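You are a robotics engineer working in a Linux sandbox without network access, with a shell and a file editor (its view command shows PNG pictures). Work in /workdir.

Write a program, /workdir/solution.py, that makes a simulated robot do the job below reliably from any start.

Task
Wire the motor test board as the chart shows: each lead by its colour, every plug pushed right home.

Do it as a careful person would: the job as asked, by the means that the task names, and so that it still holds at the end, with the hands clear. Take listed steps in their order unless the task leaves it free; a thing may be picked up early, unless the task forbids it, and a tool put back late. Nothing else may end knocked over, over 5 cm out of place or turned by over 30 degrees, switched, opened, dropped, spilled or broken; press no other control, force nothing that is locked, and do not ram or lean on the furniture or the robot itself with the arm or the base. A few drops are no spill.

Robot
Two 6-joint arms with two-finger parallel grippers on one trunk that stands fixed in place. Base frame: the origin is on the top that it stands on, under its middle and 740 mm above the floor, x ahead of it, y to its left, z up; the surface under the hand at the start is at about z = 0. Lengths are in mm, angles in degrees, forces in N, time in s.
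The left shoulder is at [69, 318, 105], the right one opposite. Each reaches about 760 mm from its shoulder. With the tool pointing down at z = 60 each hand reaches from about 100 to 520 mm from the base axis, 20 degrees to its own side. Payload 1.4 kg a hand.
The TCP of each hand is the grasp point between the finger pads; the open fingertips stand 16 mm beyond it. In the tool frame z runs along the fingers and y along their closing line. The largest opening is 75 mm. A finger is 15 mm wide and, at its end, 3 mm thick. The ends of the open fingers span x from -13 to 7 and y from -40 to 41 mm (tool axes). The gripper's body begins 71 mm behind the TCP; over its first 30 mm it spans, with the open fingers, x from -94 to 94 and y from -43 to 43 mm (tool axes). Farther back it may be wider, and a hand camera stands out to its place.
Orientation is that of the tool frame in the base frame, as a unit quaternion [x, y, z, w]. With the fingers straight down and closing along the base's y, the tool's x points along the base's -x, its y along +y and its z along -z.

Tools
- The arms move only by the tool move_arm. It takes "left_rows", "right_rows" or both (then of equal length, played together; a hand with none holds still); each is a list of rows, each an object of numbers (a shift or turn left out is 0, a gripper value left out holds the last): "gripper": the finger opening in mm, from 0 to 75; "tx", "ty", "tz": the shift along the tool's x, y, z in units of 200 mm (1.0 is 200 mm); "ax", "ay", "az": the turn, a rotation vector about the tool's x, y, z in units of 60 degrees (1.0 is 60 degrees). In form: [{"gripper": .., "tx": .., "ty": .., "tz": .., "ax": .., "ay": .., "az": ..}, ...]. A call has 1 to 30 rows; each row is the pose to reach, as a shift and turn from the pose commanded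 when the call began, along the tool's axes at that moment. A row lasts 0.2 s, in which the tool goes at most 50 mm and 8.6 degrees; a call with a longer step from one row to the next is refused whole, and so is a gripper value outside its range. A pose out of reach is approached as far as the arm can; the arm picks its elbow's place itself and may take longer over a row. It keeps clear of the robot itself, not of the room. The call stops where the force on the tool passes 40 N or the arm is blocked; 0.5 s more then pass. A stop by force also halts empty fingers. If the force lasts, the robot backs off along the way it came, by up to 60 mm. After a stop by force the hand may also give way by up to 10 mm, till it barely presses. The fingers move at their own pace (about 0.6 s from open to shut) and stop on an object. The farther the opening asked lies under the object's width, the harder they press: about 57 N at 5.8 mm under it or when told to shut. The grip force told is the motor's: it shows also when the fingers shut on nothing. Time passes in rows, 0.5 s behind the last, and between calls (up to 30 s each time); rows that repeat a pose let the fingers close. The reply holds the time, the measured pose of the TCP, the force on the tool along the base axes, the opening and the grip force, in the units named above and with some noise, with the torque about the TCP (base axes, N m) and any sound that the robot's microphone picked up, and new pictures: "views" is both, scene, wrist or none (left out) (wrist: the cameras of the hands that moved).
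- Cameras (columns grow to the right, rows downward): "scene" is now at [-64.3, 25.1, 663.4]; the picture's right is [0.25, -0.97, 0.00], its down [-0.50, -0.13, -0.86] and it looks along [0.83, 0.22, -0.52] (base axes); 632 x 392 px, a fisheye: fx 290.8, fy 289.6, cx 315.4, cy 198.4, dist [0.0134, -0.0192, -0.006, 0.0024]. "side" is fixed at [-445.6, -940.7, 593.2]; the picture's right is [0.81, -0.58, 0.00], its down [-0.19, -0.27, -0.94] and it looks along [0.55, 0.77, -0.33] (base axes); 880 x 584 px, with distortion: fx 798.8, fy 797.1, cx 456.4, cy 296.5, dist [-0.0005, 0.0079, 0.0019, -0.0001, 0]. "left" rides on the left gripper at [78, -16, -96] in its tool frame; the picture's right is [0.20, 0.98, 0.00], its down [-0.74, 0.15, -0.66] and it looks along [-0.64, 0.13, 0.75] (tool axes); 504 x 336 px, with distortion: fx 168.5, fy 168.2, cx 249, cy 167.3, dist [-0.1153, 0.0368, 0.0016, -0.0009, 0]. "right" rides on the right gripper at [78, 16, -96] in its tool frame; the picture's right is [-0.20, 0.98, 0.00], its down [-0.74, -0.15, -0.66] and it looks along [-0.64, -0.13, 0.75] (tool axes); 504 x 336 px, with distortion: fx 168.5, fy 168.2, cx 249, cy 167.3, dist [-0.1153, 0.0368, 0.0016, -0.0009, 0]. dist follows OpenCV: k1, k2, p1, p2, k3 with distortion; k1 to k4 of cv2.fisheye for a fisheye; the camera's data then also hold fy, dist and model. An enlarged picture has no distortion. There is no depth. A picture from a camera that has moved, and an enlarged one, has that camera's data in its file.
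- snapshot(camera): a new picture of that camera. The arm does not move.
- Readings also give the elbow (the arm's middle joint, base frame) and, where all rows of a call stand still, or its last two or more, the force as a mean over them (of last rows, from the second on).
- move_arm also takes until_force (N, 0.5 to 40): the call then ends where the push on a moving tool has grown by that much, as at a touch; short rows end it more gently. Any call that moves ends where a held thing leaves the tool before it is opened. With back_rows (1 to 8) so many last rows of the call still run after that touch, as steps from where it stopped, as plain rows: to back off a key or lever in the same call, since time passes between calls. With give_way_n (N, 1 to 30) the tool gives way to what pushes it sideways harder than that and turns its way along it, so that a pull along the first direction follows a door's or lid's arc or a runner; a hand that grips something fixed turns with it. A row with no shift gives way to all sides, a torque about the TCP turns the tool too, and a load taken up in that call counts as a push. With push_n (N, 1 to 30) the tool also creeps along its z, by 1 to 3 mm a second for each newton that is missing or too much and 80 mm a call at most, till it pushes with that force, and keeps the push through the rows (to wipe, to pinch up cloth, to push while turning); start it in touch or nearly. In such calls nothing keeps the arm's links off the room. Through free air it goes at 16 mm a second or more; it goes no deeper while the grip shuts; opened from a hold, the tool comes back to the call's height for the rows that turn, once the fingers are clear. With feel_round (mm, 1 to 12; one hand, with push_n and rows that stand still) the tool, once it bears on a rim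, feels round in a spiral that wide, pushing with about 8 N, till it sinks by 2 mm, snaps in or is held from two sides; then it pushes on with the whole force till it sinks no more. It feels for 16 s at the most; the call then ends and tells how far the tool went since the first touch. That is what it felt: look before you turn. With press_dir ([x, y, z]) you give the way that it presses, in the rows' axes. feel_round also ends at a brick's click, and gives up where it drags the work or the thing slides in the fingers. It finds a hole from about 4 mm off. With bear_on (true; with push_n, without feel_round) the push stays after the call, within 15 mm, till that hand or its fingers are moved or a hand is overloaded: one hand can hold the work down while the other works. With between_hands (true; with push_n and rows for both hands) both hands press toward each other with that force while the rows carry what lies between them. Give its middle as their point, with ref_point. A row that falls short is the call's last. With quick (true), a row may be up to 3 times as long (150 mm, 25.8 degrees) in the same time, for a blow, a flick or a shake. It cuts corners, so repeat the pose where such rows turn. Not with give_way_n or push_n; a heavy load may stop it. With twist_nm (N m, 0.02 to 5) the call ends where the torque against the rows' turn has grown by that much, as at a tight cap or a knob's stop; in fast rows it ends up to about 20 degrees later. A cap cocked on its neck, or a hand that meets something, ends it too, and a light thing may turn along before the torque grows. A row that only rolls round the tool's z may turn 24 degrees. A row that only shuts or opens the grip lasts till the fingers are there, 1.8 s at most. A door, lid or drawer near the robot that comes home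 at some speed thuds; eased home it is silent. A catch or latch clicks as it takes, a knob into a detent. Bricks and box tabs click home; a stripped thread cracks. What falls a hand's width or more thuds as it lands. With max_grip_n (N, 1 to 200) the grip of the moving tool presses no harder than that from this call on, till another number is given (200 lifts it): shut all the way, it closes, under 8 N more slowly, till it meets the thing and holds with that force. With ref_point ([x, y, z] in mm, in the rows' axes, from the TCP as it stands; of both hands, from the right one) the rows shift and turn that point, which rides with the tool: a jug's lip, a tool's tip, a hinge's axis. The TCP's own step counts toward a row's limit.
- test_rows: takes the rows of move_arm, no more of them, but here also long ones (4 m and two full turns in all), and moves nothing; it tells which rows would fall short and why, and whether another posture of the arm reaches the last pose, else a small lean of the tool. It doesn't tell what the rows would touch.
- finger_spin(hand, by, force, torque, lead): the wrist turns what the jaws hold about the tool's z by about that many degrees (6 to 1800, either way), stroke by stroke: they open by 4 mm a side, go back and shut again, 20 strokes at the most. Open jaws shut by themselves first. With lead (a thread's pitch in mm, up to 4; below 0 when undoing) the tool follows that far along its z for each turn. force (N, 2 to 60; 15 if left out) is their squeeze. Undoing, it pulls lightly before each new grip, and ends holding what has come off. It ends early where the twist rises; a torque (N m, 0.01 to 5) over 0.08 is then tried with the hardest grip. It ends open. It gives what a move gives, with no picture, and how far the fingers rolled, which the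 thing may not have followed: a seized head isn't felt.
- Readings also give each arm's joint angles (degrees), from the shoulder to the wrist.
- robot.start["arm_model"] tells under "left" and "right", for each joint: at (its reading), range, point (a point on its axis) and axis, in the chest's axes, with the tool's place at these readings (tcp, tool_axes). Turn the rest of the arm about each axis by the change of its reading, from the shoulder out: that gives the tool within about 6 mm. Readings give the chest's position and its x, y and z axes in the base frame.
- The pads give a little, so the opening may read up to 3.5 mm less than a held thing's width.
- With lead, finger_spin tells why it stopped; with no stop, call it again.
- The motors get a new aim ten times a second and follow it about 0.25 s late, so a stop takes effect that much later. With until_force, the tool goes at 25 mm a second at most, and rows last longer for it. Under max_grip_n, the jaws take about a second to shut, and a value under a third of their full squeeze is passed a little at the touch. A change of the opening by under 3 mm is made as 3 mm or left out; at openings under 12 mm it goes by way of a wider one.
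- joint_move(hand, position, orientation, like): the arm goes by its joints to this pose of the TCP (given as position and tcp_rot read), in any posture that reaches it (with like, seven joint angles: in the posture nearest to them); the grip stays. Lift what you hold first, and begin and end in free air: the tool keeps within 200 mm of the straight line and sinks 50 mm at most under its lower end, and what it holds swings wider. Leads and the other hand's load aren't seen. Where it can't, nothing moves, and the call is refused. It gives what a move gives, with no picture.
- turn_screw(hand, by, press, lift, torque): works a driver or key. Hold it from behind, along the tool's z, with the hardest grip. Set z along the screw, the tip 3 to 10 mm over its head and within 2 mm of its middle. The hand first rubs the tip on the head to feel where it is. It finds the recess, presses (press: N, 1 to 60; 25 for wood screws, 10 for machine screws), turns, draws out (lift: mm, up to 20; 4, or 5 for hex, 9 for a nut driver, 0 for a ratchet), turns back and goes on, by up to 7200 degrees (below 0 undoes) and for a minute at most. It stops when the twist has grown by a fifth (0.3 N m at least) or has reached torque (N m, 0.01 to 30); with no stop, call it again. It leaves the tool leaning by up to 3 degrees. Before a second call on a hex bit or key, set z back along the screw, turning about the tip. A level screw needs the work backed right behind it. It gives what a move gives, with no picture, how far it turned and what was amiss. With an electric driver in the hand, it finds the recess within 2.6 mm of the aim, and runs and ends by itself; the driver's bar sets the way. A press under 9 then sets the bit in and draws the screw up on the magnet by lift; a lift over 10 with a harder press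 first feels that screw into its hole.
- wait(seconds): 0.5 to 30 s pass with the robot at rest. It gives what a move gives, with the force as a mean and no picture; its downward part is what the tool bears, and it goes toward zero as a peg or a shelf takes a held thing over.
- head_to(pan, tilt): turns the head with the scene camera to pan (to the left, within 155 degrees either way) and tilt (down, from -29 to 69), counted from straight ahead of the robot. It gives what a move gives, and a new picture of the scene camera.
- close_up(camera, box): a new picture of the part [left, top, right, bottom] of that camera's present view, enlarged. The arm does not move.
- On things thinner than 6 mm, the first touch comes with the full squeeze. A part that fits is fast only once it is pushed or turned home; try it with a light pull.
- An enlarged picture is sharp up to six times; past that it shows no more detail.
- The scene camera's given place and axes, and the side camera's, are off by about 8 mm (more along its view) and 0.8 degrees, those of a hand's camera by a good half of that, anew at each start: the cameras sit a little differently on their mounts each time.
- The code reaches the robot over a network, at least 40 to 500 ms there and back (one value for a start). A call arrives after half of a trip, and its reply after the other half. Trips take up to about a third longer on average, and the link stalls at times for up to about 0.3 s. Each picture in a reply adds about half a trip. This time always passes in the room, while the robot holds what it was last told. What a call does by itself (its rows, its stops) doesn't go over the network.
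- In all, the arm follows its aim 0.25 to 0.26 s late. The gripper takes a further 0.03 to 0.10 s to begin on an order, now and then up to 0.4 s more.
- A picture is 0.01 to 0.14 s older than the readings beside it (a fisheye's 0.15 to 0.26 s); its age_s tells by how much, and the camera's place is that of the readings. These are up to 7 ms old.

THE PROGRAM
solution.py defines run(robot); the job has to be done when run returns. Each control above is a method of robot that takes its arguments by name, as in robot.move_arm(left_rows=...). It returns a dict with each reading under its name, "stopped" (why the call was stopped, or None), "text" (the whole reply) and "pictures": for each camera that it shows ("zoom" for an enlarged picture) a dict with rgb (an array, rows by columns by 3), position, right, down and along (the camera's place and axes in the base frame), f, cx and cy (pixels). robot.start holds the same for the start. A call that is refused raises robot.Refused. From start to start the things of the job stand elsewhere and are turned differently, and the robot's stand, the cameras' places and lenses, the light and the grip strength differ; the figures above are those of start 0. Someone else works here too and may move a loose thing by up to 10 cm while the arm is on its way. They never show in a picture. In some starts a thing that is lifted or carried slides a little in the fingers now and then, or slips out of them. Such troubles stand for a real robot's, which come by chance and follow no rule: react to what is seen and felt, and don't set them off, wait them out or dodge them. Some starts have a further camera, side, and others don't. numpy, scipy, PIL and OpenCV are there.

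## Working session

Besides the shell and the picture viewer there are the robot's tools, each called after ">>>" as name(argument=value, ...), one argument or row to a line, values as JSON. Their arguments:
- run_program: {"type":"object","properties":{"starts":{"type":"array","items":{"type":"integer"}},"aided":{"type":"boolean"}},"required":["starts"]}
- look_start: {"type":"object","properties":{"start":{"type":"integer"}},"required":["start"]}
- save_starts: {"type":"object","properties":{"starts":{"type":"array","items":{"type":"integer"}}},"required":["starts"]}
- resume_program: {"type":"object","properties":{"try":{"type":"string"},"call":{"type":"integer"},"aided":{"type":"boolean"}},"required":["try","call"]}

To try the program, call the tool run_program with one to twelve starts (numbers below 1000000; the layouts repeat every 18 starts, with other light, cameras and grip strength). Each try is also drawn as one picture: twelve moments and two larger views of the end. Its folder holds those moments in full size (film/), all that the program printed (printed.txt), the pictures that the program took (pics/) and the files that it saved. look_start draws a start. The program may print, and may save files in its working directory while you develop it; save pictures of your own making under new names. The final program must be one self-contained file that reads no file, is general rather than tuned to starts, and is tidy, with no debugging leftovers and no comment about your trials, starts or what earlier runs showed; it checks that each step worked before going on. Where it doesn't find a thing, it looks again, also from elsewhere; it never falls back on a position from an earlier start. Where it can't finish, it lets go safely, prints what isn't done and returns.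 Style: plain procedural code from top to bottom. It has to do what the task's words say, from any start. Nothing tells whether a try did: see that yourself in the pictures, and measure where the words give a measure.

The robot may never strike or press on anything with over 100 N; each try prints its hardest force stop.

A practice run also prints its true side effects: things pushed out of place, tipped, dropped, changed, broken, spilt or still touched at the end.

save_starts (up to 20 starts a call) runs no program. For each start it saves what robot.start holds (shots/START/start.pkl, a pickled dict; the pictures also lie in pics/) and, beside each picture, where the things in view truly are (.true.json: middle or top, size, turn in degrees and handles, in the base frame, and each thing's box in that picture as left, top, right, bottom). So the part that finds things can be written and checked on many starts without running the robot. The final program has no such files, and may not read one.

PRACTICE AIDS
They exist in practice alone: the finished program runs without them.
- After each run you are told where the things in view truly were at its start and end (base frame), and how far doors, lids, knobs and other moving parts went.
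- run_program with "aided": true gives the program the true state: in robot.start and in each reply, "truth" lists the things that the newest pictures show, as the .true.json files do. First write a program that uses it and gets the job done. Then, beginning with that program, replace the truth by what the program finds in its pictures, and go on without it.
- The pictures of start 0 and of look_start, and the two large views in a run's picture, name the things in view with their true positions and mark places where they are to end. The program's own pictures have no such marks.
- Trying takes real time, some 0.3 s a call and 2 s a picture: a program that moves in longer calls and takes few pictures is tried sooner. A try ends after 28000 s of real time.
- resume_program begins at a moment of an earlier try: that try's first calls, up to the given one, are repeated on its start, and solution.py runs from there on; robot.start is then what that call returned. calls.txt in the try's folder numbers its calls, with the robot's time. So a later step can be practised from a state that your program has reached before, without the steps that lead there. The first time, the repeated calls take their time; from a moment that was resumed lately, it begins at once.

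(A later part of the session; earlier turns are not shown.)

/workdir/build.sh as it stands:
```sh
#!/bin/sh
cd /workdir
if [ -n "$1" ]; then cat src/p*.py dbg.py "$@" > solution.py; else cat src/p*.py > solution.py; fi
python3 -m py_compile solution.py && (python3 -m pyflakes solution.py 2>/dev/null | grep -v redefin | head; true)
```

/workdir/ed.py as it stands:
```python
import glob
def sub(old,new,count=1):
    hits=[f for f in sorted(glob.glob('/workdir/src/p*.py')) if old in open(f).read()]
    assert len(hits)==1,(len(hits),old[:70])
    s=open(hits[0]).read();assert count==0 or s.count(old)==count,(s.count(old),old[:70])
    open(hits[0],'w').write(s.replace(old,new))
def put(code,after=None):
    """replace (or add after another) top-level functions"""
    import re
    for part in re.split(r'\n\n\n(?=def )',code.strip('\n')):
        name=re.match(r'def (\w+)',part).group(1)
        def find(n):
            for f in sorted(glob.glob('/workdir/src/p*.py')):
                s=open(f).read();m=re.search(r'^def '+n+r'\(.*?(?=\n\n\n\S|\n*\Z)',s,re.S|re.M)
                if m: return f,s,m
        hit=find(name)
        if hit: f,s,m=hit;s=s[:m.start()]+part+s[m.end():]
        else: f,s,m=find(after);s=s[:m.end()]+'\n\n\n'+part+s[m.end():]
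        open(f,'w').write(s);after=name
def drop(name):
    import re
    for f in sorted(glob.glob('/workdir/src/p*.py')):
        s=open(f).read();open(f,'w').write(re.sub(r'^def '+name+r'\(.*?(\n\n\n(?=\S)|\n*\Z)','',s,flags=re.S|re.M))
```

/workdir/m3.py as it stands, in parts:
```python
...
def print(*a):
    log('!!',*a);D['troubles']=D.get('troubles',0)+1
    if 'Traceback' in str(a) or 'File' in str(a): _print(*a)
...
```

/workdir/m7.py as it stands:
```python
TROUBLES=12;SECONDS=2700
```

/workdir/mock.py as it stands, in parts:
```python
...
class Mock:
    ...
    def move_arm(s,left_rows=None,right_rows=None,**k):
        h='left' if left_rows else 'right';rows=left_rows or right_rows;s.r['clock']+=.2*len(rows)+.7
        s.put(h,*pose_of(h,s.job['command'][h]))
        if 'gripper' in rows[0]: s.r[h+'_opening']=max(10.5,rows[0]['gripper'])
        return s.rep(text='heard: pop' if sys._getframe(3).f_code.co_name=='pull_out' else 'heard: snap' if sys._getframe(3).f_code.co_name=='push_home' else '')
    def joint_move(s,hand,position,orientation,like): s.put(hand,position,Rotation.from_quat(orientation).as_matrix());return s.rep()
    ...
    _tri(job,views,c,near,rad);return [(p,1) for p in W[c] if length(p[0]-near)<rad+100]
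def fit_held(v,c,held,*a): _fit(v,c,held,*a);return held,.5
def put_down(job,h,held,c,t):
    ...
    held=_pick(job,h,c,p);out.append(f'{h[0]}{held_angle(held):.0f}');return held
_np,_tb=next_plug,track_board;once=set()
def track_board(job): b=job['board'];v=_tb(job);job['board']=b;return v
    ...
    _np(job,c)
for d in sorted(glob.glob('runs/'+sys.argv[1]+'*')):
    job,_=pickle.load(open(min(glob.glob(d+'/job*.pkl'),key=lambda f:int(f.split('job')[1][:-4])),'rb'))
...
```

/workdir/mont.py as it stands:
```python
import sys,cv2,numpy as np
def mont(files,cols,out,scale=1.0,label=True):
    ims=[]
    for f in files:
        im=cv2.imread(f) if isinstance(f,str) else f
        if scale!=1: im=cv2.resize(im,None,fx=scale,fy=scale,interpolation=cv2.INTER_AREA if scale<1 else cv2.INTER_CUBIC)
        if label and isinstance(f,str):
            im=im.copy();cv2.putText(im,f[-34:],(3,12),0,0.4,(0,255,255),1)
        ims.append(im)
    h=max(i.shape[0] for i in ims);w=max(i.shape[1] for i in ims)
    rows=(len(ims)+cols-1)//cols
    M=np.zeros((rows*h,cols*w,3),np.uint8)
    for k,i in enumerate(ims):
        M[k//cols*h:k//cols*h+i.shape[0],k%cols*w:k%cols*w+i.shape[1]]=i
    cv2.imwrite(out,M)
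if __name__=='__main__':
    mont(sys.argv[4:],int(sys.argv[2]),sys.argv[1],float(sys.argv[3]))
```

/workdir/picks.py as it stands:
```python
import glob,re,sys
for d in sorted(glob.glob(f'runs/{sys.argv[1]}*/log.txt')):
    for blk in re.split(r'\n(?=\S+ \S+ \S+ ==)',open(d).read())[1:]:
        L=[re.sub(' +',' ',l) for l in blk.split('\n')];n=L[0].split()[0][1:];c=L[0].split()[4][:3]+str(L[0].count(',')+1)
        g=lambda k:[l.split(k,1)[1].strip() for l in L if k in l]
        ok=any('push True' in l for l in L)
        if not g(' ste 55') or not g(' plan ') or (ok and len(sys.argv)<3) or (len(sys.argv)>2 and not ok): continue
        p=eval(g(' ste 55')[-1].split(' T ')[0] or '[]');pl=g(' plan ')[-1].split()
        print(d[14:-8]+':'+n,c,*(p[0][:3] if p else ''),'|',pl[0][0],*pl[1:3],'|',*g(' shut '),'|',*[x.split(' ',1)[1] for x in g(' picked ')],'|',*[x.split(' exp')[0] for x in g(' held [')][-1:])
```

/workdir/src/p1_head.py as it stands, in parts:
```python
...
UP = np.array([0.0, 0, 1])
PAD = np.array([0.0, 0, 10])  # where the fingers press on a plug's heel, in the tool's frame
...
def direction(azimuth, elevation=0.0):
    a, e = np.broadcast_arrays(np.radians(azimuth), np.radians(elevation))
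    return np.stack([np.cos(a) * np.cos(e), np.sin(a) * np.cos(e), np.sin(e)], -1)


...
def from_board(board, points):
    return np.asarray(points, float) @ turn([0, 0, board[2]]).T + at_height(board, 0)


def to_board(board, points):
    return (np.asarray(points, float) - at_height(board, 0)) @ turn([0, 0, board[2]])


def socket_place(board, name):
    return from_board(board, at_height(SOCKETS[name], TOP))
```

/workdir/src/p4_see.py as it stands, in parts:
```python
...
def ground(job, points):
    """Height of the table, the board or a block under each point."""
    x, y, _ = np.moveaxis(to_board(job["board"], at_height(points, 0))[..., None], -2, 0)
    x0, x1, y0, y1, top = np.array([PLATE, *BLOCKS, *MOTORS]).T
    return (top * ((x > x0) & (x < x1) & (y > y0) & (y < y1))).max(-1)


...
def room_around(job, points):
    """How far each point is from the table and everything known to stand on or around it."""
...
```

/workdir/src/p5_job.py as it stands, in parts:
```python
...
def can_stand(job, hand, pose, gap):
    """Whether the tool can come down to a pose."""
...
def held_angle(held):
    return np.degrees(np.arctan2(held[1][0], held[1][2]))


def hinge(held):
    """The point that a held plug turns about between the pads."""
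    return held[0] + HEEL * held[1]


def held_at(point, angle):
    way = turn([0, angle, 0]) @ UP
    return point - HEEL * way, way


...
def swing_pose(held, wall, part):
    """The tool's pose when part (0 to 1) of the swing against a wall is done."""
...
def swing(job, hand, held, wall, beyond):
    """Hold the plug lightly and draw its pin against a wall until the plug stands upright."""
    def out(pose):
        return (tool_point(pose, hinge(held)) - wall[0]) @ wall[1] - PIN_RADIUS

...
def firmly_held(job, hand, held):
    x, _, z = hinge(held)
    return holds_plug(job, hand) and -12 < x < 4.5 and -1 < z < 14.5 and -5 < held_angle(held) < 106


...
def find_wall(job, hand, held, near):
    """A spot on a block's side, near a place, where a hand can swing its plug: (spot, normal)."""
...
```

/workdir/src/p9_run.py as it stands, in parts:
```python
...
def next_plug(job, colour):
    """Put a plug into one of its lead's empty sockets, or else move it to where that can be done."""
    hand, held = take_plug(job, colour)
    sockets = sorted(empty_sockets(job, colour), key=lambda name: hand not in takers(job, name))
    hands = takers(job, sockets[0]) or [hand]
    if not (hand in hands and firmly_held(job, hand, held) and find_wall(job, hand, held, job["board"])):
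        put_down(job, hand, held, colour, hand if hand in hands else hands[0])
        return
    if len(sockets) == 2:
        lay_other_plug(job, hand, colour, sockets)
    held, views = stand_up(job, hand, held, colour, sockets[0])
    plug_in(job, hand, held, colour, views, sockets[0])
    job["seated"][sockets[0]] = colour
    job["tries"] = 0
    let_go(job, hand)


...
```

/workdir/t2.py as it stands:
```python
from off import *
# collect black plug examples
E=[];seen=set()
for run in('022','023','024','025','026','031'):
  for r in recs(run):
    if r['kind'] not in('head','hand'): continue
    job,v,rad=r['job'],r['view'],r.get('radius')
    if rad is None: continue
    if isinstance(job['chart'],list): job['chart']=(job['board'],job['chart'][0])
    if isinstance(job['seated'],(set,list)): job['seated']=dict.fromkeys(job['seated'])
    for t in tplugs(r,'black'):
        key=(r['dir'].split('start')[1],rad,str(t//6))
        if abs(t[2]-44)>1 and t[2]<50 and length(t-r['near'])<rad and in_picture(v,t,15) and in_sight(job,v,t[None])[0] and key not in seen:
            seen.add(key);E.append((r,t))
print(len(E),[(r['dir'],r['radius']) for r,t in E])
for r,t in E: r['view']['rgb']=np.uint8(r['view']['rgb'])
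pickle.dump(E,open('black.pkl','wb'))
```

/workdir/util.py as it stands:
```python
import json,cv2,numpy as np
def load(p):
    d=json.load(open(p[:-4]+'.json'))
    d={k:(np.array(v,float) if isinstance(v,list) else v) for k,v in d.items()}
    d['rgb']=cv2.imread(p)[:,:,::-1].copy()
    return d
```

View /workdir/v/a.png

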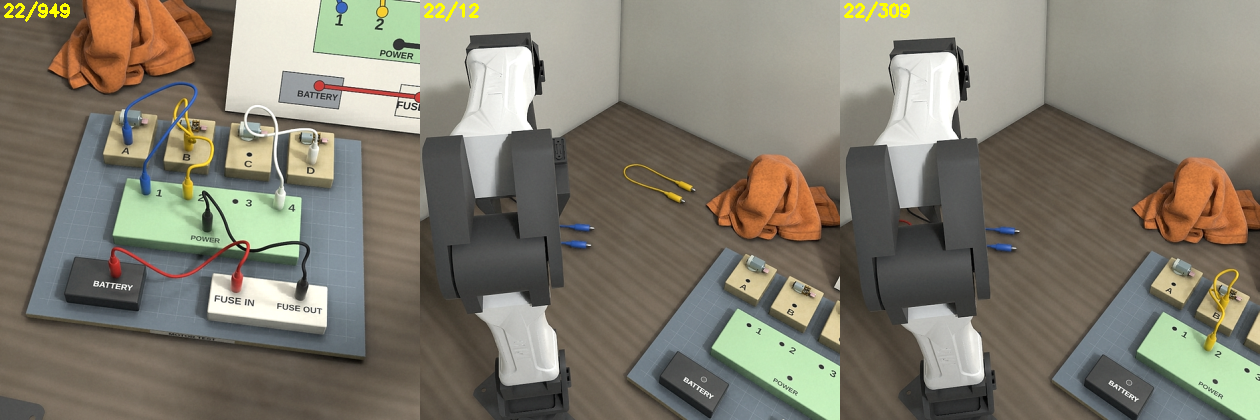

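```bash
cd /workdir && python3 - <<'E'
from ed import *
sub('''    if not (hand in hands and firmly_held(job, hand, held) and find_wall(job, hand, held, job["board"])):
''','''    wall = find_wall(job, hand, held, socket_place(job["board"], sockets[0]))
    if not (hand in hands and wall and firmly_held(job, hand, held)):
''')
E
./build.sh m3.py m7.py; sed -i 's/^def fit_held(v,c,held,\*a): _fit(v,c,held,\*a);return/def fit_held(v,c,held,*a): return/' mock.py; cat >> t2.py <<'E'
E
python3 - <<'E'
s=open('/workdir/mock.py').read()
if '_sw=' not in s: s=s.replace("_np,_tb=","_sw=swing\ndef swing(job,h,held,w,b): _sw(job,h,held,w,b);out.append(f'w{to_board(job[\"board\"],w[0])[:2].round().astype(int)}')\n_np,_tb=")
open('/workdir/mock.py','w').write(s)
E
(OMP_NUM_THREADS=1 timeout 550 python3 mock.py 050_start2 2>&1 | tail -8 | tr -s ' ') & (OMP_NUM_THREADS=1 timeout 550 python3 mock.py 050_start30 x 2>&1 | tail -8| tr -s ' '); wait
```

```text
red lead: the plug does not go into socket BATTERY
red lead: the plug does not go into socket BATTERY
red lead: the plug does not go into socket BATTERY
red lead: the plug does not go into socket BATTERY
red lead: the plug does not go into socket BATTERY
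red lead: the plug does not go into socket BATTERY
red lead: the plug does not go into socket BATTERY
050_start30 [273.3 154.2 0.3] 0 38124 cpu 457 | yellow l80 lay[ 15 -72] w[ 39 -104] put[100 260] l80 lay[ 41 168] w[ 39 104] put[100 260] l80 lay[101 187] w[ 39 104] put[100 260] l80 lay[147 184] w[ 39 104] put[100 260] l80 lay[ 68 -104] w[ 39 -104] put[100 260] l80 lay[ 15 -72] w[ 39 -104] put[100 260] l80 lay[ 41 168] w[ 39 104] put[100 260] l80 lay[101 187] w[ 39 104] put[100 260] l80 lay[227 137] w[ 39 104] put[100 260] l80 lay[-21 -22] w[ 39 104] put[100 260] l80 lay[258 83] w[ 39 104] put[100 260] l80 lay[191 167] w[ 39 104] put[100 260] l80 lay[147 184] w[ 39 104] put[100 260] l80 lay[ 68 -104] w[ 39 -104] put[100 260] l80 lay[ 130 -111] w[ 39 -104] put[100 260] l80 lay[ 15 -72] w[ 39 -104] put[100 260] l80 lay[ 41 168] w[ 39 104] put[100 260] l80 lay[101 187] w[ 39 104] put[100 260] l80 lay[203 -83] w[ 39 -104] put[100 260] l80 lay[227 137] w[ 39 104] put[100 260] | green r79 put[ -49 -259] l80 lay[ 15 -148] w[ 39 -104] put[100 260] l80 lay[ 15 -148] w[ 39 -104] put[100 260] l80 lay[ 99 -187] w[ 39 -104] put[100 260] l80 lay[41 92] w[ 39 104] put[100 260] l80 lay[ 146 -184] w[ 39 -104] put[100 260] l80 lay[101 111] w[ 39 104] put[100 260] l80 lay[204 82] w[ 39 104] put[100 260] l80 lay[-21 -98] w[ 39 -104] put[100 260] l80 lay[ 15 -148] w[ 39 -104] put[100 260] l80 lay[147 108] w[ 39 104] put[100 260] l80 lay[ 99 -187] w[ 39 -104] put[100 260] l80 lay[41 92] w[ 39 104] put[100 260] l80 lay[ 146 -184] w[ 39 -104] put[100 260] l80 lay[237 49] w[ 39 -104] put[100 260] l80 lay[204 82] w[ 39 104] put[100 260] l80 lay[-21 -98] w[ 39 -104] put[100 260] l80 lay[ 15 -148] w[ 39 -104] put[100 260] l80 lay[ 203 -159] w[ 39 -104] put[100 260] l80 lay[-20 23] w[ 39 -104] put[100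 260] | blue l84 lay[116 263] w[ 39 104] put[100 260] l80 lay[ 55 251] w[ 39 104] put[100 260] l80 lay[116 263] w[ 39 104] put[100 260] l80 lay[ 16 225] w[ 39 104] put[100 260] l80 lay[ 55 251] w[ 39 104] put[100 260] l80 lay[116 263] w[ 39 104] put[100 260] l80 lay[163 256] w[ 39 104] put[100 260] l80 lay[ 16 225] w[ 39 104] put[100 260] l80 lay[ 55 251] w[ 39 104] put[100 260] l80 lay[-26 161] w[ 39 104] put[100 260] l80 lay[ 4 14] w[ 39 104] put[100 260] l80 lay[265 97] w[ 39 104] put[100 260] l80 lay[ 54 -22] w[ 39 104] put[100 260] l80 lay[116 263] w[ 39 104] put[100 260] l80 lay[163 256] w[ 39 104] put[100 260] l80 lay[ 16 225] w[ 39 104] put[100 260] l80 lay[ 55 251] w[ 39 104] put[100 260] l80 lay[-26 161] w[ 39 104] put[100 260] l80 lay[ 4 14] w[ 39 104] put[100 260] l80 lay[204 234] w[ 39 104] put[100 260] | white r73 lay[ 130 -263] w[ -56 -124] put[ 50 -259] r80 lay[42 71] w[-70 -14] put[ 50 -259] r80 put[ -49 -259] l80 lay[ -26 -159] w[ 39 -104] put[100 260] l80 lay[ 10 -224] w[ 29 -104] put[ 49 259] l78 put[ 0 -260] r80 lay[ 84 -260] w[ -56 -124] put[ 50 -259] r80 lay[142 32] w[-70 -14] put[ 50 -259] r80 put[ -49 -259] l80 lay[ -26 -159] w[ 39 -104] put[100 260] l80 lay[ -46 -198] w[ 9 -104] put[ 49 259] l78 put[ 0 -260] r80 lay[ 130 -263] w[ -56 -124] put[ 50 -259] r80 lay[-94 -16] w[-70 -14] put[ 50 -259] r80 put[ -49 -259] l80 lay[ 15 -224] w[ 39 -104] put[100 260] l80 lay[ 102 -215] w[ 39 -104] put[ 49 259] l78 put[ 0 -260] r80 lay[ 84 -260] w[ -56 -124] put[ 50 -259] r80 lay[-18 59] w[-70 -14] put[ 50 -259] | black l78 lay[28 2] w[ -11 -104] put[-99 260] l76 lay[ 0 -149] w[ -1 -104] put[ 0 260] l76 lay[ 0 -149] w[ -1 -104] put[ 0 260] l76 lay[ 60 -137] w[ 29 -104] put[ 0 260] l76 lay[ -75 -129] w[ -11 -104] put[ 0 260] l76 lay[ 16 149] w[ 9 104] put[ 0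 260] l76 lay[-121 -87] w[ -11 -104] put[ 0 260] l76 lay[ 0 -149] w[ -1 -104] put[ 0 260] l76 lay[ 60 -137] w[ 29 -104] put[ 0 260] l76 lay[ -75 -129] w[ -11 -104] put[ 0 260] l76 lay[ 75 129] w[ 29 104] put[ 0 260] l76 lay[ 16 149] w[ 9 104] put[ 0 260] l76 lay[-121 -87] w[ -11 -104] put[ 0 260] l76 lay[ 0 -149] w[ -1 -104] put[ 0 260] l76 lay[137 60] w[ 39 104] put[ 0 260] l76 lay[ 60 -137] w[ 29 -104] put[ 0 260] l76 lay[ 110 -100] w[ 39 -104] put[ 0 260] l76 lay[-149 16] w[-70 60] put[ 0 260] l76 lay[ -75 -129] w[ -11 -104] put[ 0 260] l76 lay[-146 -30] w[-70 60] put[ 0 260] | red l83 lay[-71 239] w[-70 140] put[-99 260] l76 lay[ 39 189] w[-11 104] put[-99 260] l76 lay[ 3 219] w[-70 140] put[-99 260] l76 lay[-71 239] w[-70 140] put[-99 260] l76 lay[-160 -30] w[-90 60] put[-99 260] l76 lay[-193 2] w[-90 60] put[-99 260] l76 lay[-88 -59] w[-80 60] put[-99 260] l76 lay[ 39 189] w[-11 104] put[-99 260] l76 lay[ 3 219] w[-70 140] put[-99 260] l76 lay[-26 -52] w[-70 60] put[-99 260] l76 lay[-71 239] w[-70 140] put[-99 260] l76 lay[ 70 135] w[-11 104] put[-99 260] l76 lay[-160 -30] w[-90 60] put[-99 260] l76 lay[-117 232] w[-70 140] put[-99 260] l76 lay[-193 2] w[-90 60] put[-99 260] l76 lay[-88 -59] w[-80 60] put[-99 260] l76 lay[74 58] w[-11 104] put[-99 260] l76 lay[ 39 189] w[-11 104] put[-99 260] l76 lay[ 3 219] w[-70 140] put[-99 260] l76 lay[ 27 -21] w[-56 74] put[-99 260]
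red lead: the plug does not go into socket BATTERY
red lead: the plug does not go into socket BATTERY
red lead: the plug does not go into socket BATTERY
red lead: the plug does not go into socket BATTERY
red lead: the plug does not go into socket BATTERY
red lead: the plug does not go into socket BATTERY
red lead: the plug does not go into socket BATTERY
050_start20 [305.8 51.2 -5.6] 0 35305 cpu 455 | yellow l112 put[ 99 319] l80 lay[ 16 150] w[-56 122] put[ 99 260] l79 lay[ 14 -72] w[ 39 -104] put[ 99 260] l79 lay[101 187] w[-56 122] put[ 99 260] l79 lay[ 99 -111] w[ 39 -104] put[ 99 260] l79 lay[-33 23] w[-70 60] put[ 99 260] l79 lay[ 16 150] w[-56 122] put[ 99 260] l79 lay[148 184] w[-56 122] put[ 99 260] l79 lay[ 14 -72] w[ 39 -104] put[ 99 260] l79 lay[101 187] w[-56 122] put[ 99 260] l79 lay[217 148] w[-56 122] put[ 99 260] l79 lay[ 99 -111] w[ 39 -104] put[ 99 260] l79 lay[-33 23] w[-70 60] put[ 99 260] l79 lay[ 16 150] w[-56 122] put[ 99 260] l79 lay[189 -92] w[ 39 -104] put[ 99 260] l79 lay[148 184] w[-56 122] put[ 99 260] l79 lay[246 111] w[ 39 -104] put[ 99 260] l79 lay[ 14 -72] w[ 39 -104] put[ 99 260] l79 lay[ 146 -108] w[ 39 -104] put[ 99 260] l79 lay[226 -63] w[ 39 -104] put[ 99 260] | green r78 lay[ 14 -148] w[ -56 -124] put[ 49 -260] r78 lay[-94 34] w[-70 -14] put[ 49 -260] r78 put[-190 0] l77 lay[ 14 -148] w[ 39 -104] put[ 99 260] l79 lay[ 56 -177] w[ 39 -104] put[ 49 260] l79 put[ -99 -260] r75 lay[-20 24] w[ 59 -18] put[ 49 -260] r78 lay[ 27 121] w[-70 -14] put[ 49 -260] r78 put[-190 0] l77 lay[ 114 -187] w[ 39 -104] put[ 99 260] l79 lay[ 56 -177] w[ 39 -104] put[ 49 260] l79 put[ -99 -260] r75 lay[-33 -36] w[ 59 -42] put[ 49 -260] r78 lay[-94 34] w[-70 -14] put[ 49 -260] r78 put[-190 0] l77 lay[ 161 -181] w[ 39 -104] put[ 99 260] l79 lay[ -34 -157] w[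 9 -104] put[ 49 260] l79 put[ -99 -260] r75 lay[192 91] w[59 18] put[ 49 -260] r78 lay[ 27 121] w[-70 -14] put[ 49 -260] | blue l79 lay[148 260] w[-56 122] put[ 99 260] l79 lay[101 263] w[-56 122] put[ 99 260] l79 lay[ 56 251] w[-56 122] put[ 99 260] l79 lay[148 260] w[-56 122] put[ 99 260] l79 lay[101 263] w[-56 122] put[ 99 260] l79 lay[ 16 226] w[-56 122] put[ 99 260] l79 lay[ 56 251] w[-56 122] put[ 99 260] l79 lay[148 260] w[-56 122] put[ 99 260] l79 lay[ 3 14] w[-56 122] put[ 99 260] l79 lay[101 263] w[-56 122] put[ 99 260] l79 lay[-26 161] w[-56 122] put[ 99 260] l79 lay[ 16 226] w[-56 122] put[ 99 260] l79 lay[ 56 251] w[-56 122] put[ 99 260] l79 lay[ 53 -22] w[-56 122] put[ 99 260] l79 lay[148 260] w[-56 122] put[ 99 260] l79 lay[ 3 14] w[-56 122] put[ 99 260] l79 lay[101 263] w[-56 122] put[ 99 260] l79 lay[-26 161] w[-56 122] put[ 99 260] l79 lay[ 16 226] w[-56 122] put[ 99 260] l79 lay[-30 83] w[-56 122] put[ 99 260] | white r-45 put[ 100 -320] r79 lay[ 146 -260] w[ -56 -124] put[ 49 -260] r78 lay[ 99 -263] w[ -56 -124] put[ 49 -260] r78 lay[ 53 -250] w[ -56 -124] put[ 49 -260] r78 lay[ -27 -159] w[ -56 -124] put[ 49 -260] r78 lay[ 146 -260] w[ -56 -124] put[ 49 -260] r78 lay[ 99 -263] w[ -56 -124] put[ 49 -260] r78 lay[ 53 -250] w[ -56 -124] put[ 49 -260] r78 lay[ 5 -12] w[ -56 -124] put[ 49 -260] r78 lay[ -27 -159] w[ -56 -124] put[ 49 -260] r78 lay[ 146 -260] w[ -56 -124] put[ 49 -260] r78 lay[ 99 -263] w[ -56 -124] put[ 49 -260] r78 lay[ 14 -224] w[ -56 -124] put[ 49 -260] r78 lay[ 53 -250] w[ -56 -124]
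```

```bash
cd /workdir && sed -i "s/f_code.co_name=='push_home'/f_code.co_name=='push'/; s/,\*out)$/,*out[:90])/" mock.py && cat > t2.py <<'E'
from off import *
job,_=pickle.load(open('runs/050_start20/job75.pkl','rb'))
held=held_at(PAD,79)
for y in range(-90,91,24):
    wall=(from_board(job['board'],[59,y,21]),direction(job['board'][2]))
    cable=wall[0]+np.array([[28],[44],[60]])*wall[1]+49*UP
    print(y,ground(job,cable[0]),room_around(job,cable),[can_stand(job,'left',swing_pose(held,wall,p),24) for p in (0,.5,1)])
print(to_board(job['board'],find_wall(job,'left',held,from_board(job['board'],[76,83,30]))[0]))
E
python3 t2.py | tr -d "np.T_" 
```

```text
-90 120 [40 32 20] [rue, rue, rue]
-66 120 [40 32 20] [rue, rue, rue]
-42 120 [40 32 20] [rue, rue, rue]
-18 120 [40 32 20] [rue, rue, rue]
6 120 [40 32 20] [rue, rue, rue]
30 120 [40 32 20] [rue, rue, rue]
54 120 [40 32 20] [rue, rue, rue]
78 120 [40 32 20] [rue, rue, rue]
[59 78 21]
```

```bash
cd /workdir && cat >> t2.py <<'E'
for z in (8,9,10,11):
  for a in (70,80,90):
    held=held_at([0,0,z],a);print(z,a,[[int(can_stand(job,'left',swing_pose(held,(from_board(job['board'],[59,y,21]),direction(job['board'][2])),p),24)) for p in (0,.5,1)] for y in (42,66,78,90)])
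E
python3 t2.py | tail -12
```

```text
8 70 [[1, 1, 1], [1, 1, 1], [1, 1, 1], [1, 1, 1]]
8 80 [[1, 1, 1], [1, 1, 1], [1, 1, 1], [1, 1, 1]]
8 90 [[1, 1, 1], [1, 1, 1], [1, 1, 1], [1, 1, 1]]
9 70 [[1, 1, 1], [1, 1, 1], [1, 1, 1], [1, 1, 1]]
9 80 [[1, 1, 1], [1, 1, 1], [1, 1, 1], [1, 1, 1]]
9 90 [[1, 1, 1], [1, 1, 1], [1, 1, 1], [1, 1, 1]]
10 70 [[1, 1, 1], [1, 1, 1], [1, 1, 1], [1, 1, 1]]
10 80 [[1, 1, 1], [1, 1, 1], [1, 1, 1], [1, 1, 1]]
10 90 [[1, 1, 1], [1, 1, 1], [1, 1, 1], [1, 1, 1]]
11 70 [[1, 1, 1], [1, 1, 1], [1, 1, 1], [1, 1, 1]]
11 80 [[1, 1, 1], [1, 1, 1], [1, 1, 1], [1, 1, 1]]
11 90 [[1, 1, 1], [1, 1, 1], [1, 1, 1], [1, 1, 1]]
```

```bash
cd /workdir && python3 - <<'E'
s=open('mock.py').read()
s=s.replace("for d in sorted(glob.glob('runs/'+sys","""_fw=find_wall
def find_wall(job,h,held,near):
    w=_fw(job,h,held,near)
    if os.environ.get('W'):
        wall=(from_board(job['board'],[59,78,21]),direction(job['board'][2]))
        print(h,hinge(held),round(held_angle(held)),to_board(job['board'],near),w and to_board(job['board'],w[0]),[int(can_stand(job,h,swing_pose(held,wall,p),24)) for p in (0,.5,1)],flush=True)
    return w
for d in sorted(glob.glob('runs/'+sys""")
open('mock.py','w').write(s)
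E
W=1 OMP_NUM_THREADS=1 timeout 25 python3 mock.py 050_start20 2>&1 | head -5
```

```text
left [-15.    0.    9.1] 112 [116.  38.  30.] None [0, 1, 1]
left [2.6 0.  3.5] 80 [116.  38.  30.] [  39. -104.   21.] [0, 1, 1]
left [2.6 0.  3.5] 80 [76.2 82.9 30. ] [-56. 122.  21.] [0, 1, 1]
left [2.6 0.  3.5] 80 [76.2 82.9 30. ] [-56. 122.  21.] [0, 1, 1]
left [2.6 0.  4.4] 77 [42. 28. 30.] [-70.  60.  21.] [0, 0, 1]
```

>>> run_program(
  starts=[36,37,42,45],
  aided=true,
)

```text
start 36: the program ran to its end; ended at 1253 s after 941 calls; force stops 0; side effects: none; picture: runs/051_start36/film.png
truly, at the start (base frame, mm): red lead middle [134.0, 759.0, 3.0]; red plug middle [107.0, 679.0, 6.0], turned -5.0 degrees; red plug middle [149.0, 676.0, 6.0], turned 176.0 degrees; black lead middle [316.0, 774.0, 3.0]; black plug middle [285.0, 695.0, 6.0], turned -7.0 degrees; black plug middle [327.0, 690.0, 6.0], turned 174.0 degrees; blue lead middle [493.0, 672.0, 3.0]; blue plug middle [467.0, 592.0, 6.0], turned -4.0 degrees; blue plug middle [509.0, 589.0, 6.0], turned 177.0 degrees; yellow lead middle [424.0, 684.0, 3.0]; yellow plug middle [394.0, 605.0, 6.0], turned -8.0 degrees; yellow plug middle [435.0, 600.0, 6.0], turned 174.0 degrees; green lead middle [449.0, -236.0, 3.0]; green plug middle [414.0, -159.0, 6.0], turned -170.0 degrees; green plug middle [455.0, -152.0, 6.0], turned 10.0 degrees; white lead middle [531.0, -347.0, 3.0]
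truly, at the end (base frame, mm): red lead middle [257.0, 208.0, 62.0]; red plug middle [248.0, 164.0, 44.0], turned 123.0 degrees; red plug middle [247.0, 294.0, 44.0], turned -139.0 degrees; black lead middle [306.0, 140.0, 86.0]; black plug middle [248.0, 96.0, 44.0], turned 156.0 degrees; black plug middle [320.0, 204.0, 44.0], turned -133.0 degrees; blue lead middle [411.0, 274.0, 93.0]; blue plug middle [435.0, 318.0, 44.0], turned -155.0 degrees; blue plug middle [362.0, 282.0, 44.0], turned -70.0 degrees; yellow lead middle [428.0, 269.0, 83.0]; yellow plug middle [362.0, 232.0, 44.0], turned 146.0 degrees; yellow plug middle [436.0, 242.0, 44.0], turned -166.0 degrees; green lead middle [424.0, 148.0, 60.0]; green plug middle [436.0, 166.0, 44.0], turned 3.0 degrees; green plug middle [362.0, 176.0, 44.0], turned -180.0 degrees; white lead middle [415.0, 69.0, 77.0]
12 seated 2 troubles 1539 s

start 37: the program ran to its end; ended at 1562 s after 987 calls; force stops 0; side effects: none; picture: runs/051_start37/film.png
truly, at the start (base frame, mm): red lead middle [21.0, 741.0, 3.0]; red plug middle [48.0, 661.0, 6.0], turned 32.0 degrees; red plug middle [83.0, 684.0, 6.0], turned -147.0 degrees; black lead middle [271.0, 739.0, 3.0]; black plug middle [241.0, 660.0, 6.0], turned -7.0 degrees; black plug middle [283.0, 655.0, 6.0], turned 175.0 degrees; blue lead middle [354.0, 688.0, 3.0]; blue plug middle [352.0, 603.0, 6.0], turned 12.0 degrees; blue plug middle [393.0, 613.0, 6.0], turned -167.0 degrees; yellow lead middle [489.0, 766.0, 3.0]; yellow plug middle [452.0, 690.0, 6.0], turned -13.0 degrees; yellow plug middle [493.0, 682.0, 6.0], turned 168.0 degrees; green lead middle [352.0, -252.0, 3.0]; green plug middle [336.0, -169.0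, 6.0], turned 177.0 degrees; green plug middle [378.0, -172.0, 6.0], turned -4.0 degrees; white lead middle [612.0, -326.0, 3.0]
truly, at the end (base frame, mm): red lead middle [237.0, 206.0, 77.0]; red plug middle [211.0, 276.0, 44.0], turned -127.0 degrees; red plug middle [214.0, 147.0, 44.0], turned -156.0 degrees; black lead middle [273.0, 122.0, 78.0]; black plug middle [216.0, 79.0, 44.0], turned 149.0 degrees; black plug middle [285.0, 188.0, 44.0], turned -139.0 degrees; blue lead middle [375.0, 277.0, 109.0]; blue plug middle [398.0, 304.0, 44.0], turned 158.0 degrees; blue plug middle [325.0, 267.0, 44.0], turned -73.0 degrees; yellow lead middle [375.0, 245.0, 61.0]; yellow plug middle [400.0, 229.0, 44.0], turned -168.0 degrees; yellow plug middle [326.0, 217.0, 44.0], turned -172.0 degrees; green lead middle [380.0, 122.0, 60.0]; green plug middle [402.0, 153.0, 44.0], turned -46.0 degrees; green plug middle [328.0, 161.0, 44.0], turned 176.0 degrees; white lead middle [365.0, 66.0, 56.0]
12 seated 0 troubles 1918 s

start 42: the program ran to its end; ended at 1643 s after 1114 calls; force stops 0; side effects: none; picture: runs/051_start42/film.png
truly, at the start (base frame, mm): red lead middle [220.0, 514.0, 3.0]; red plug middle [183.0, 438.0, 6.0], turned -13.0 degrees; red plug middle [224.0, 430.0, 6.0], turned 168.0 degrees; black lead middle [384.0, 409.0, 3.0]; black plug middle [357.0, 329.0, 6.0], turned -5.0 degrees; black plug middle [399.0, 325.0, 6.0], turned 176.0 degrees; blue lead middle [464.0, 413.0, 3.0]; blue plug middle [458.0, 338.0, 6.0], turned -7.0 degrees; blue plug middle [500.0, 333.0, 6.0], turned 173.0 degrees; yellow lead middle [485.0, 550.0, 3.0]; yellow plug middle [451.0, 473.0, 6.0], turned 97.0 degrees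; yellow plug middle [493.0, 466.0, 6.0], turned 172.0 degrees; green lead middle [435.0, -514.0, 3.0]; green plug middle [408.0, -434.0, 6.0], turned -175.0 degrees; green plug middle [450.0, -430.0, 6.0], turned 4.0 degrees; white lead middle [602.0, -539.0, 3.0]
truly, at the end (base frame, mm): red lead middle [278.0, -49.0, 62.0]; red plug middle [249.0, 24.0, 44.0], turned 147.0 degrees; red plug middle [252.0, -106.0, 44.0], turned -127.0 degrees; black lead middle [323.0, -139.0, 81.0]; black plug middle [323.0, -64.0, 44.0], turned 104.0 degrees; black plug middle [254.0, -174.0, 44.0], turned -125.0 degrees; blue lead middle [404.0, 59.0, 75.0]; blue plug middle [364.0, 15.0, 44.0], turned 115.0 degrees; blue plug middle [437.0, 52.0, 44.0], turned 124.0 degrees; yellow lead middle [422.0, -31.0, 64.0]; yellow plug middle [365.0, -35.0, 44.0], turned 112.0 degrees; yellow plug middle [439.0, -24.0, 44.0], turned -78.0 degrees; green lead middle [417.0, -66.0, 98.0]; green plug middle [366.0, -91.0, 44.0], turned 56.0 degrees; green plug middle [440.0, -100.0, 44.0], turned 51.0 degrees; white lead middle [415.0, -163.0, 104.0]
12 seated 7 troubles 2053 s

start 45: the program ran to its end; ended at 1514 s after 1117 calls; force stops 0; side effects: none; picture: runs/051_start45/film.png
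truly, at the start (base frame, mm): red lead middle [155.0, 516.0, 3.0]; red plug middle [153.0, 432.0, 6.0], turned 12.0 degrees; red plug middle [194.0, 441.0, 6.0], turned -167.0 degrees; black lead middle [312.0, 469.0, 3.0]; black plug middle [271.0, 395.0, 6.0], turned -15.0 degrees; black plug middle [312.0, 385.0, 6.0], turned 166.0 degrees; blue lead middle [490.0, 428.0, 3.0]; blue plug middle [466.0, 347.0, 6.0], turned -3.0 degrees; blue plug middle [508.0, 345.0, 6.0], turned 178.0 degrees; yellow lead middle [505.0, 489.0, 4.0]; yellow plug middle [482.0, 407.0, 6.0], turned -7.0 degrees; yellow plug middle [523.0, 406.0, 6.0], turned -2.0 degrees; green lead middle [454.0, -535.0, 3.0]; green plug middle [434.0, -453.0, 6.0], turned -180.0 degrees; green plug middle [476.0, -453.0, 6.0], turned -1.0 degrees; white lead middle [568.0, -617.0, 3.0]
truly, at the end (base frame, mm): red lead middle [250.0, 19.0, 62.0]; red plug middle [270.0, 80.0, 44.0], turned 98.0 degrees; red plug middle [268.0, -50.0, 44.0], turned 8.0 degrees; black lead middle [320.0, -46.0, 60.0]; black plug middle [340.0, -12.0, 44.0], turned 113.0 degrees; black plug middle [267.0, -119.0, 44.0], turned 143.0 degrees; blue lead middle [433.0, 104.0, 80.0]; blue plug middle [384.0, 66.0, 44.0], turned 78.0 degrees; blue plug middle [458.0, 100.0, 44.0], turned 132.0 degrees; yellow lead middle [443.0, 49.0, 62.0]; yellow plug middle [457.0, 24.0, 44.0], turned 168.0 degrees; yellow plug middle [383.0, 16.0, 44.0], turned -21.0 degrees; green lead middle [419.0, -71.0, 70.0]; green plug middle [456.0, -52.0, 44.0], turned 9.0 degrees; green plug middle [382.0, -41.0, 44.0], turned -164.0 degrees; white lead middle [435.0, -79.0, 91.0]
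12 seated 3 troubles 2238 s
```

```bash
cd /workdir; cp -r src src_051; python3 ev.py 051; python3 picks.py 051; H=420 python3 show.py 051_start36:z9999 051_start37:z9999 051_start42:z9999 051_start45:z9999
```

```text
# 051_start36
75:yel2 l95 sw t. OK | 140:yel1 !does not show clearly | 173:yel1 l73 !cannot be stood up put | 199:yel1 hov l61 sw t. OK | 255:gre2 r79 put | 284:gre2 l74 sw t. push-. OK | 352:gre1 l-108 put | 373:gre1 l96 sw t. OK | 433:blu2 l97 sw t. OK | 491:blu1 l96 sw t. OK | 545:whi2 r81 put | 576:whi2 l81 sw t. OK | 637:whi1 l93 sw t. OK | 694:bla2 l93 sw t. OK | 771:bla1 l69 sw t. OK | 823:red2 l85 sw t. OK | 879:red1 l74 sw t. OK
# 051_start37
74:yel2 l120 put | 113:yel2 l83 sw t. OK | 172:yel1 l78 sw t. OK | 224:gre2 r94 l113 put | 283:gre2 l95 sw t. push-. OK | 352:gre1 l94 put | 373:gre1 l82 sw t. OK | 426:blu2 l85 sw t. OK | 495:blu1 l86 sw t. OK | 549:whi2 r67 put | 578:whi2 r77 l93 sw t. OK | 656:whi1 l80 sw t. OK | 718:bla2 l94 sw t. OK | 789:bla1 l80 sw t. OK | 844:red2 l82 sw t. OK | 905:red1 l-91 put | 926:red1 l79 sw t. OK
# 051_start42
74:yel2 l84 sw t. OK | 134:yel1 r88 sw t. OK | 195:gre2 r79 sw t. OK | 252:gre1 r60 sw t. OK | 306:blu2 l79 sw t. OK | 360:blu1 l85 sw t. OK | 414:whi2 r95 !has slipped in fingers put | 453:whi2 !fingers did not close  | 473:whi2 hov !fingers did not close  | 503:whi2 r73 put | 530:whi2 r78 sw t. OK | 583:whi1 hov0 PULL t. OK | 637:whi1 !fingers did not close  | 659:whi1 !fingers did not close  | 683:whi1 hov !fingers did not close  | 710:whi1 !fingers did not close  | 738:whi1 PULL t. OK | 779:whi1 r91 sw t. OK | 846:bla2 l85 sw t. OK | 906:bla1 r76 put | 933:bla1 r68 sw t. OK | 988:red2 l76 sw t. OK | 1056:red1 l73 sw t. OK
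# 051_start45
75:yel2 l78 sw t. OK | 134:yel1 !fingers did not close  | 169:yel1 l94 sw t. OK | 228:gre2 r79 sw t. OK | 289:gre1 r95 put | 314:gre1 r78 sw t. OK | 368:blu2 l79 sw t. OK | 423:blu1 l84 sw t. OK | 479:whi2 r91 sw t. OK | 548:whi1 r78 put | 576:whi1 r86 sw t. OK | 644:bla2 l75 sw t. OK | 710:bla1 r72 sw t. OK | 775:red2 l75 sw t. push-. push-. push-. push-. push- t... push-. push-. push- t.. push-. push-. push-. push- !does not go into socke put | 968:red2 !is not where it seemed | 983:red2 hov l77 sw t. OK | 1048:red1 r88 sw t. OK
36:140 yel1 [60, 193, 7] 148 75 | l 99 28 | | |
36:173 yel1 [58, 191, 7] 147 79 | l 33 28 | 9.9 [-4.1 -2.9 1.5] | [-2.3 0. 14. ] 73 9.9 | 2.8 0.2 14.2] 68.8
36:255 gre2 [97, -368, 5] 100 90 | r 0 28 | 10.3 [-2.6 -0. -3.9] | [0. 0. 7.5] 79 10.3 |
36:352 gre1 [36, -193, 6] -143 83 | l 237 28 | 9.9 [-0.2 0.3 0.9] | [20.3 0. 20.3] -108 9.9 |
36:545 whi2 [271, -494, 5] 63 91 | r 0 28 | 9.9 [-3.4 0.1 -6.3] | [2.2 0. 5.6] 81 9.8 |
37:74 yel2 [169, 502, 5] -102 90 | l 235 28 | 10.5 [-0. -1. -1.] | [-13. 0. 19.5] 120 10.5 |
37:224 gre2 [55, -331, 5] 85 91 | l 228 28 | 9.8 [-1.1 -0.4 -1.9] 10.5 [ 1.3 -0.3 -1. ] | [0.4 0. 9.9] 94 9.8 [-13. 0. 17.3] 113 10.5 |
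37:352 gre1 [11, -192, 6] -150 85 | l 250 28 | 10.1 [0.6 0.1 1.4] | [-21.7 0. 15.3] 94 10.1 |
37:549 whi2 [272, -445, 5] 111 82 | r 74 28 | 9.8 [ 0.4 1.2 -0.7] | [-1.4 0. 10.2] 67 9.8 |
37:905 red1 [81, 226, 5] 26 91 | l 207 28 | 10.5 [-2. 0.5 -2.4] | [13.4 0. 9.1] -91 10.5 |
42:414 whi2 [233, -402, 5] 104 91 | r 153 28 | 9.8 [ 1.3 -0.1 0.4] | [ 1.1 0. 12.7] 95 9.8 | 4.9 1. 13.1] 92.5
42:453 whi2 [104, -223, 5] 63 91 | r 0 28 | 0.0 [9. 2.7 8.7] | |
42:473 whi2 [99, -223, 5] 66 90 | r 138 28 | 0.0 [0.3 3.7 8.2] | |
42:503 whi2 [97, -220, 5] 56 92 | r 293 28 | 9.4 [1.2 3.7 4.9] | [-5.8 0. 15.3] 73 9.4 |
42:637 whi1 [48, -188, 5] -155 84 | r 305 28 | 0.0 [ 4.9 -1.1 6.7] | |
42:659 whi1 [37, -185, 5] -179 91 | r 425 28 | 0.0 [ 1.7 -3.8 5. ] | |
42:683 whi1 [38, -185, 5] -179 89 | r 564 28 | 0.0 [-0.6 -4. 7.2] | |
42:710 whi1 [36, -184, 5] -179 90 | r 556 28 | 0.0 [ 4.5 -4.2 5.8] | |
42:906 bla1 [-134, -139, 7] 179 72 | r 222 28 | 10.1 [-4.1 -0.5 -0.4] | [-26.2 0. 7.8] 76 10.1 |
45:134 yel1 [34, 199, 7] 126 80 | l 53 22 | 0.0 [ 0.9 -0.1 5.5] | |
45:289 gre1 [60, -196, 5] -136 85 | r 119 22 | 9.9 [-1.2 1.6 4.6] | [ 2.9 0. 15.5] 95 9.9 |
45:548 whi1 [133, -194, 8] -113 69 | r 222 28 | 10.2 [ 0.6 -0.1 -2.1] | [-22.2 0. 6.3] 78 10.2 |
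45:775 red2 [-163, 450, 6] -77 90 | l 0 28 | 10.5 [0.3 0. 1.9] | [-0.7 0. 12.5] 75 10.5 | 1. 0.5 13. ] -4.7
```

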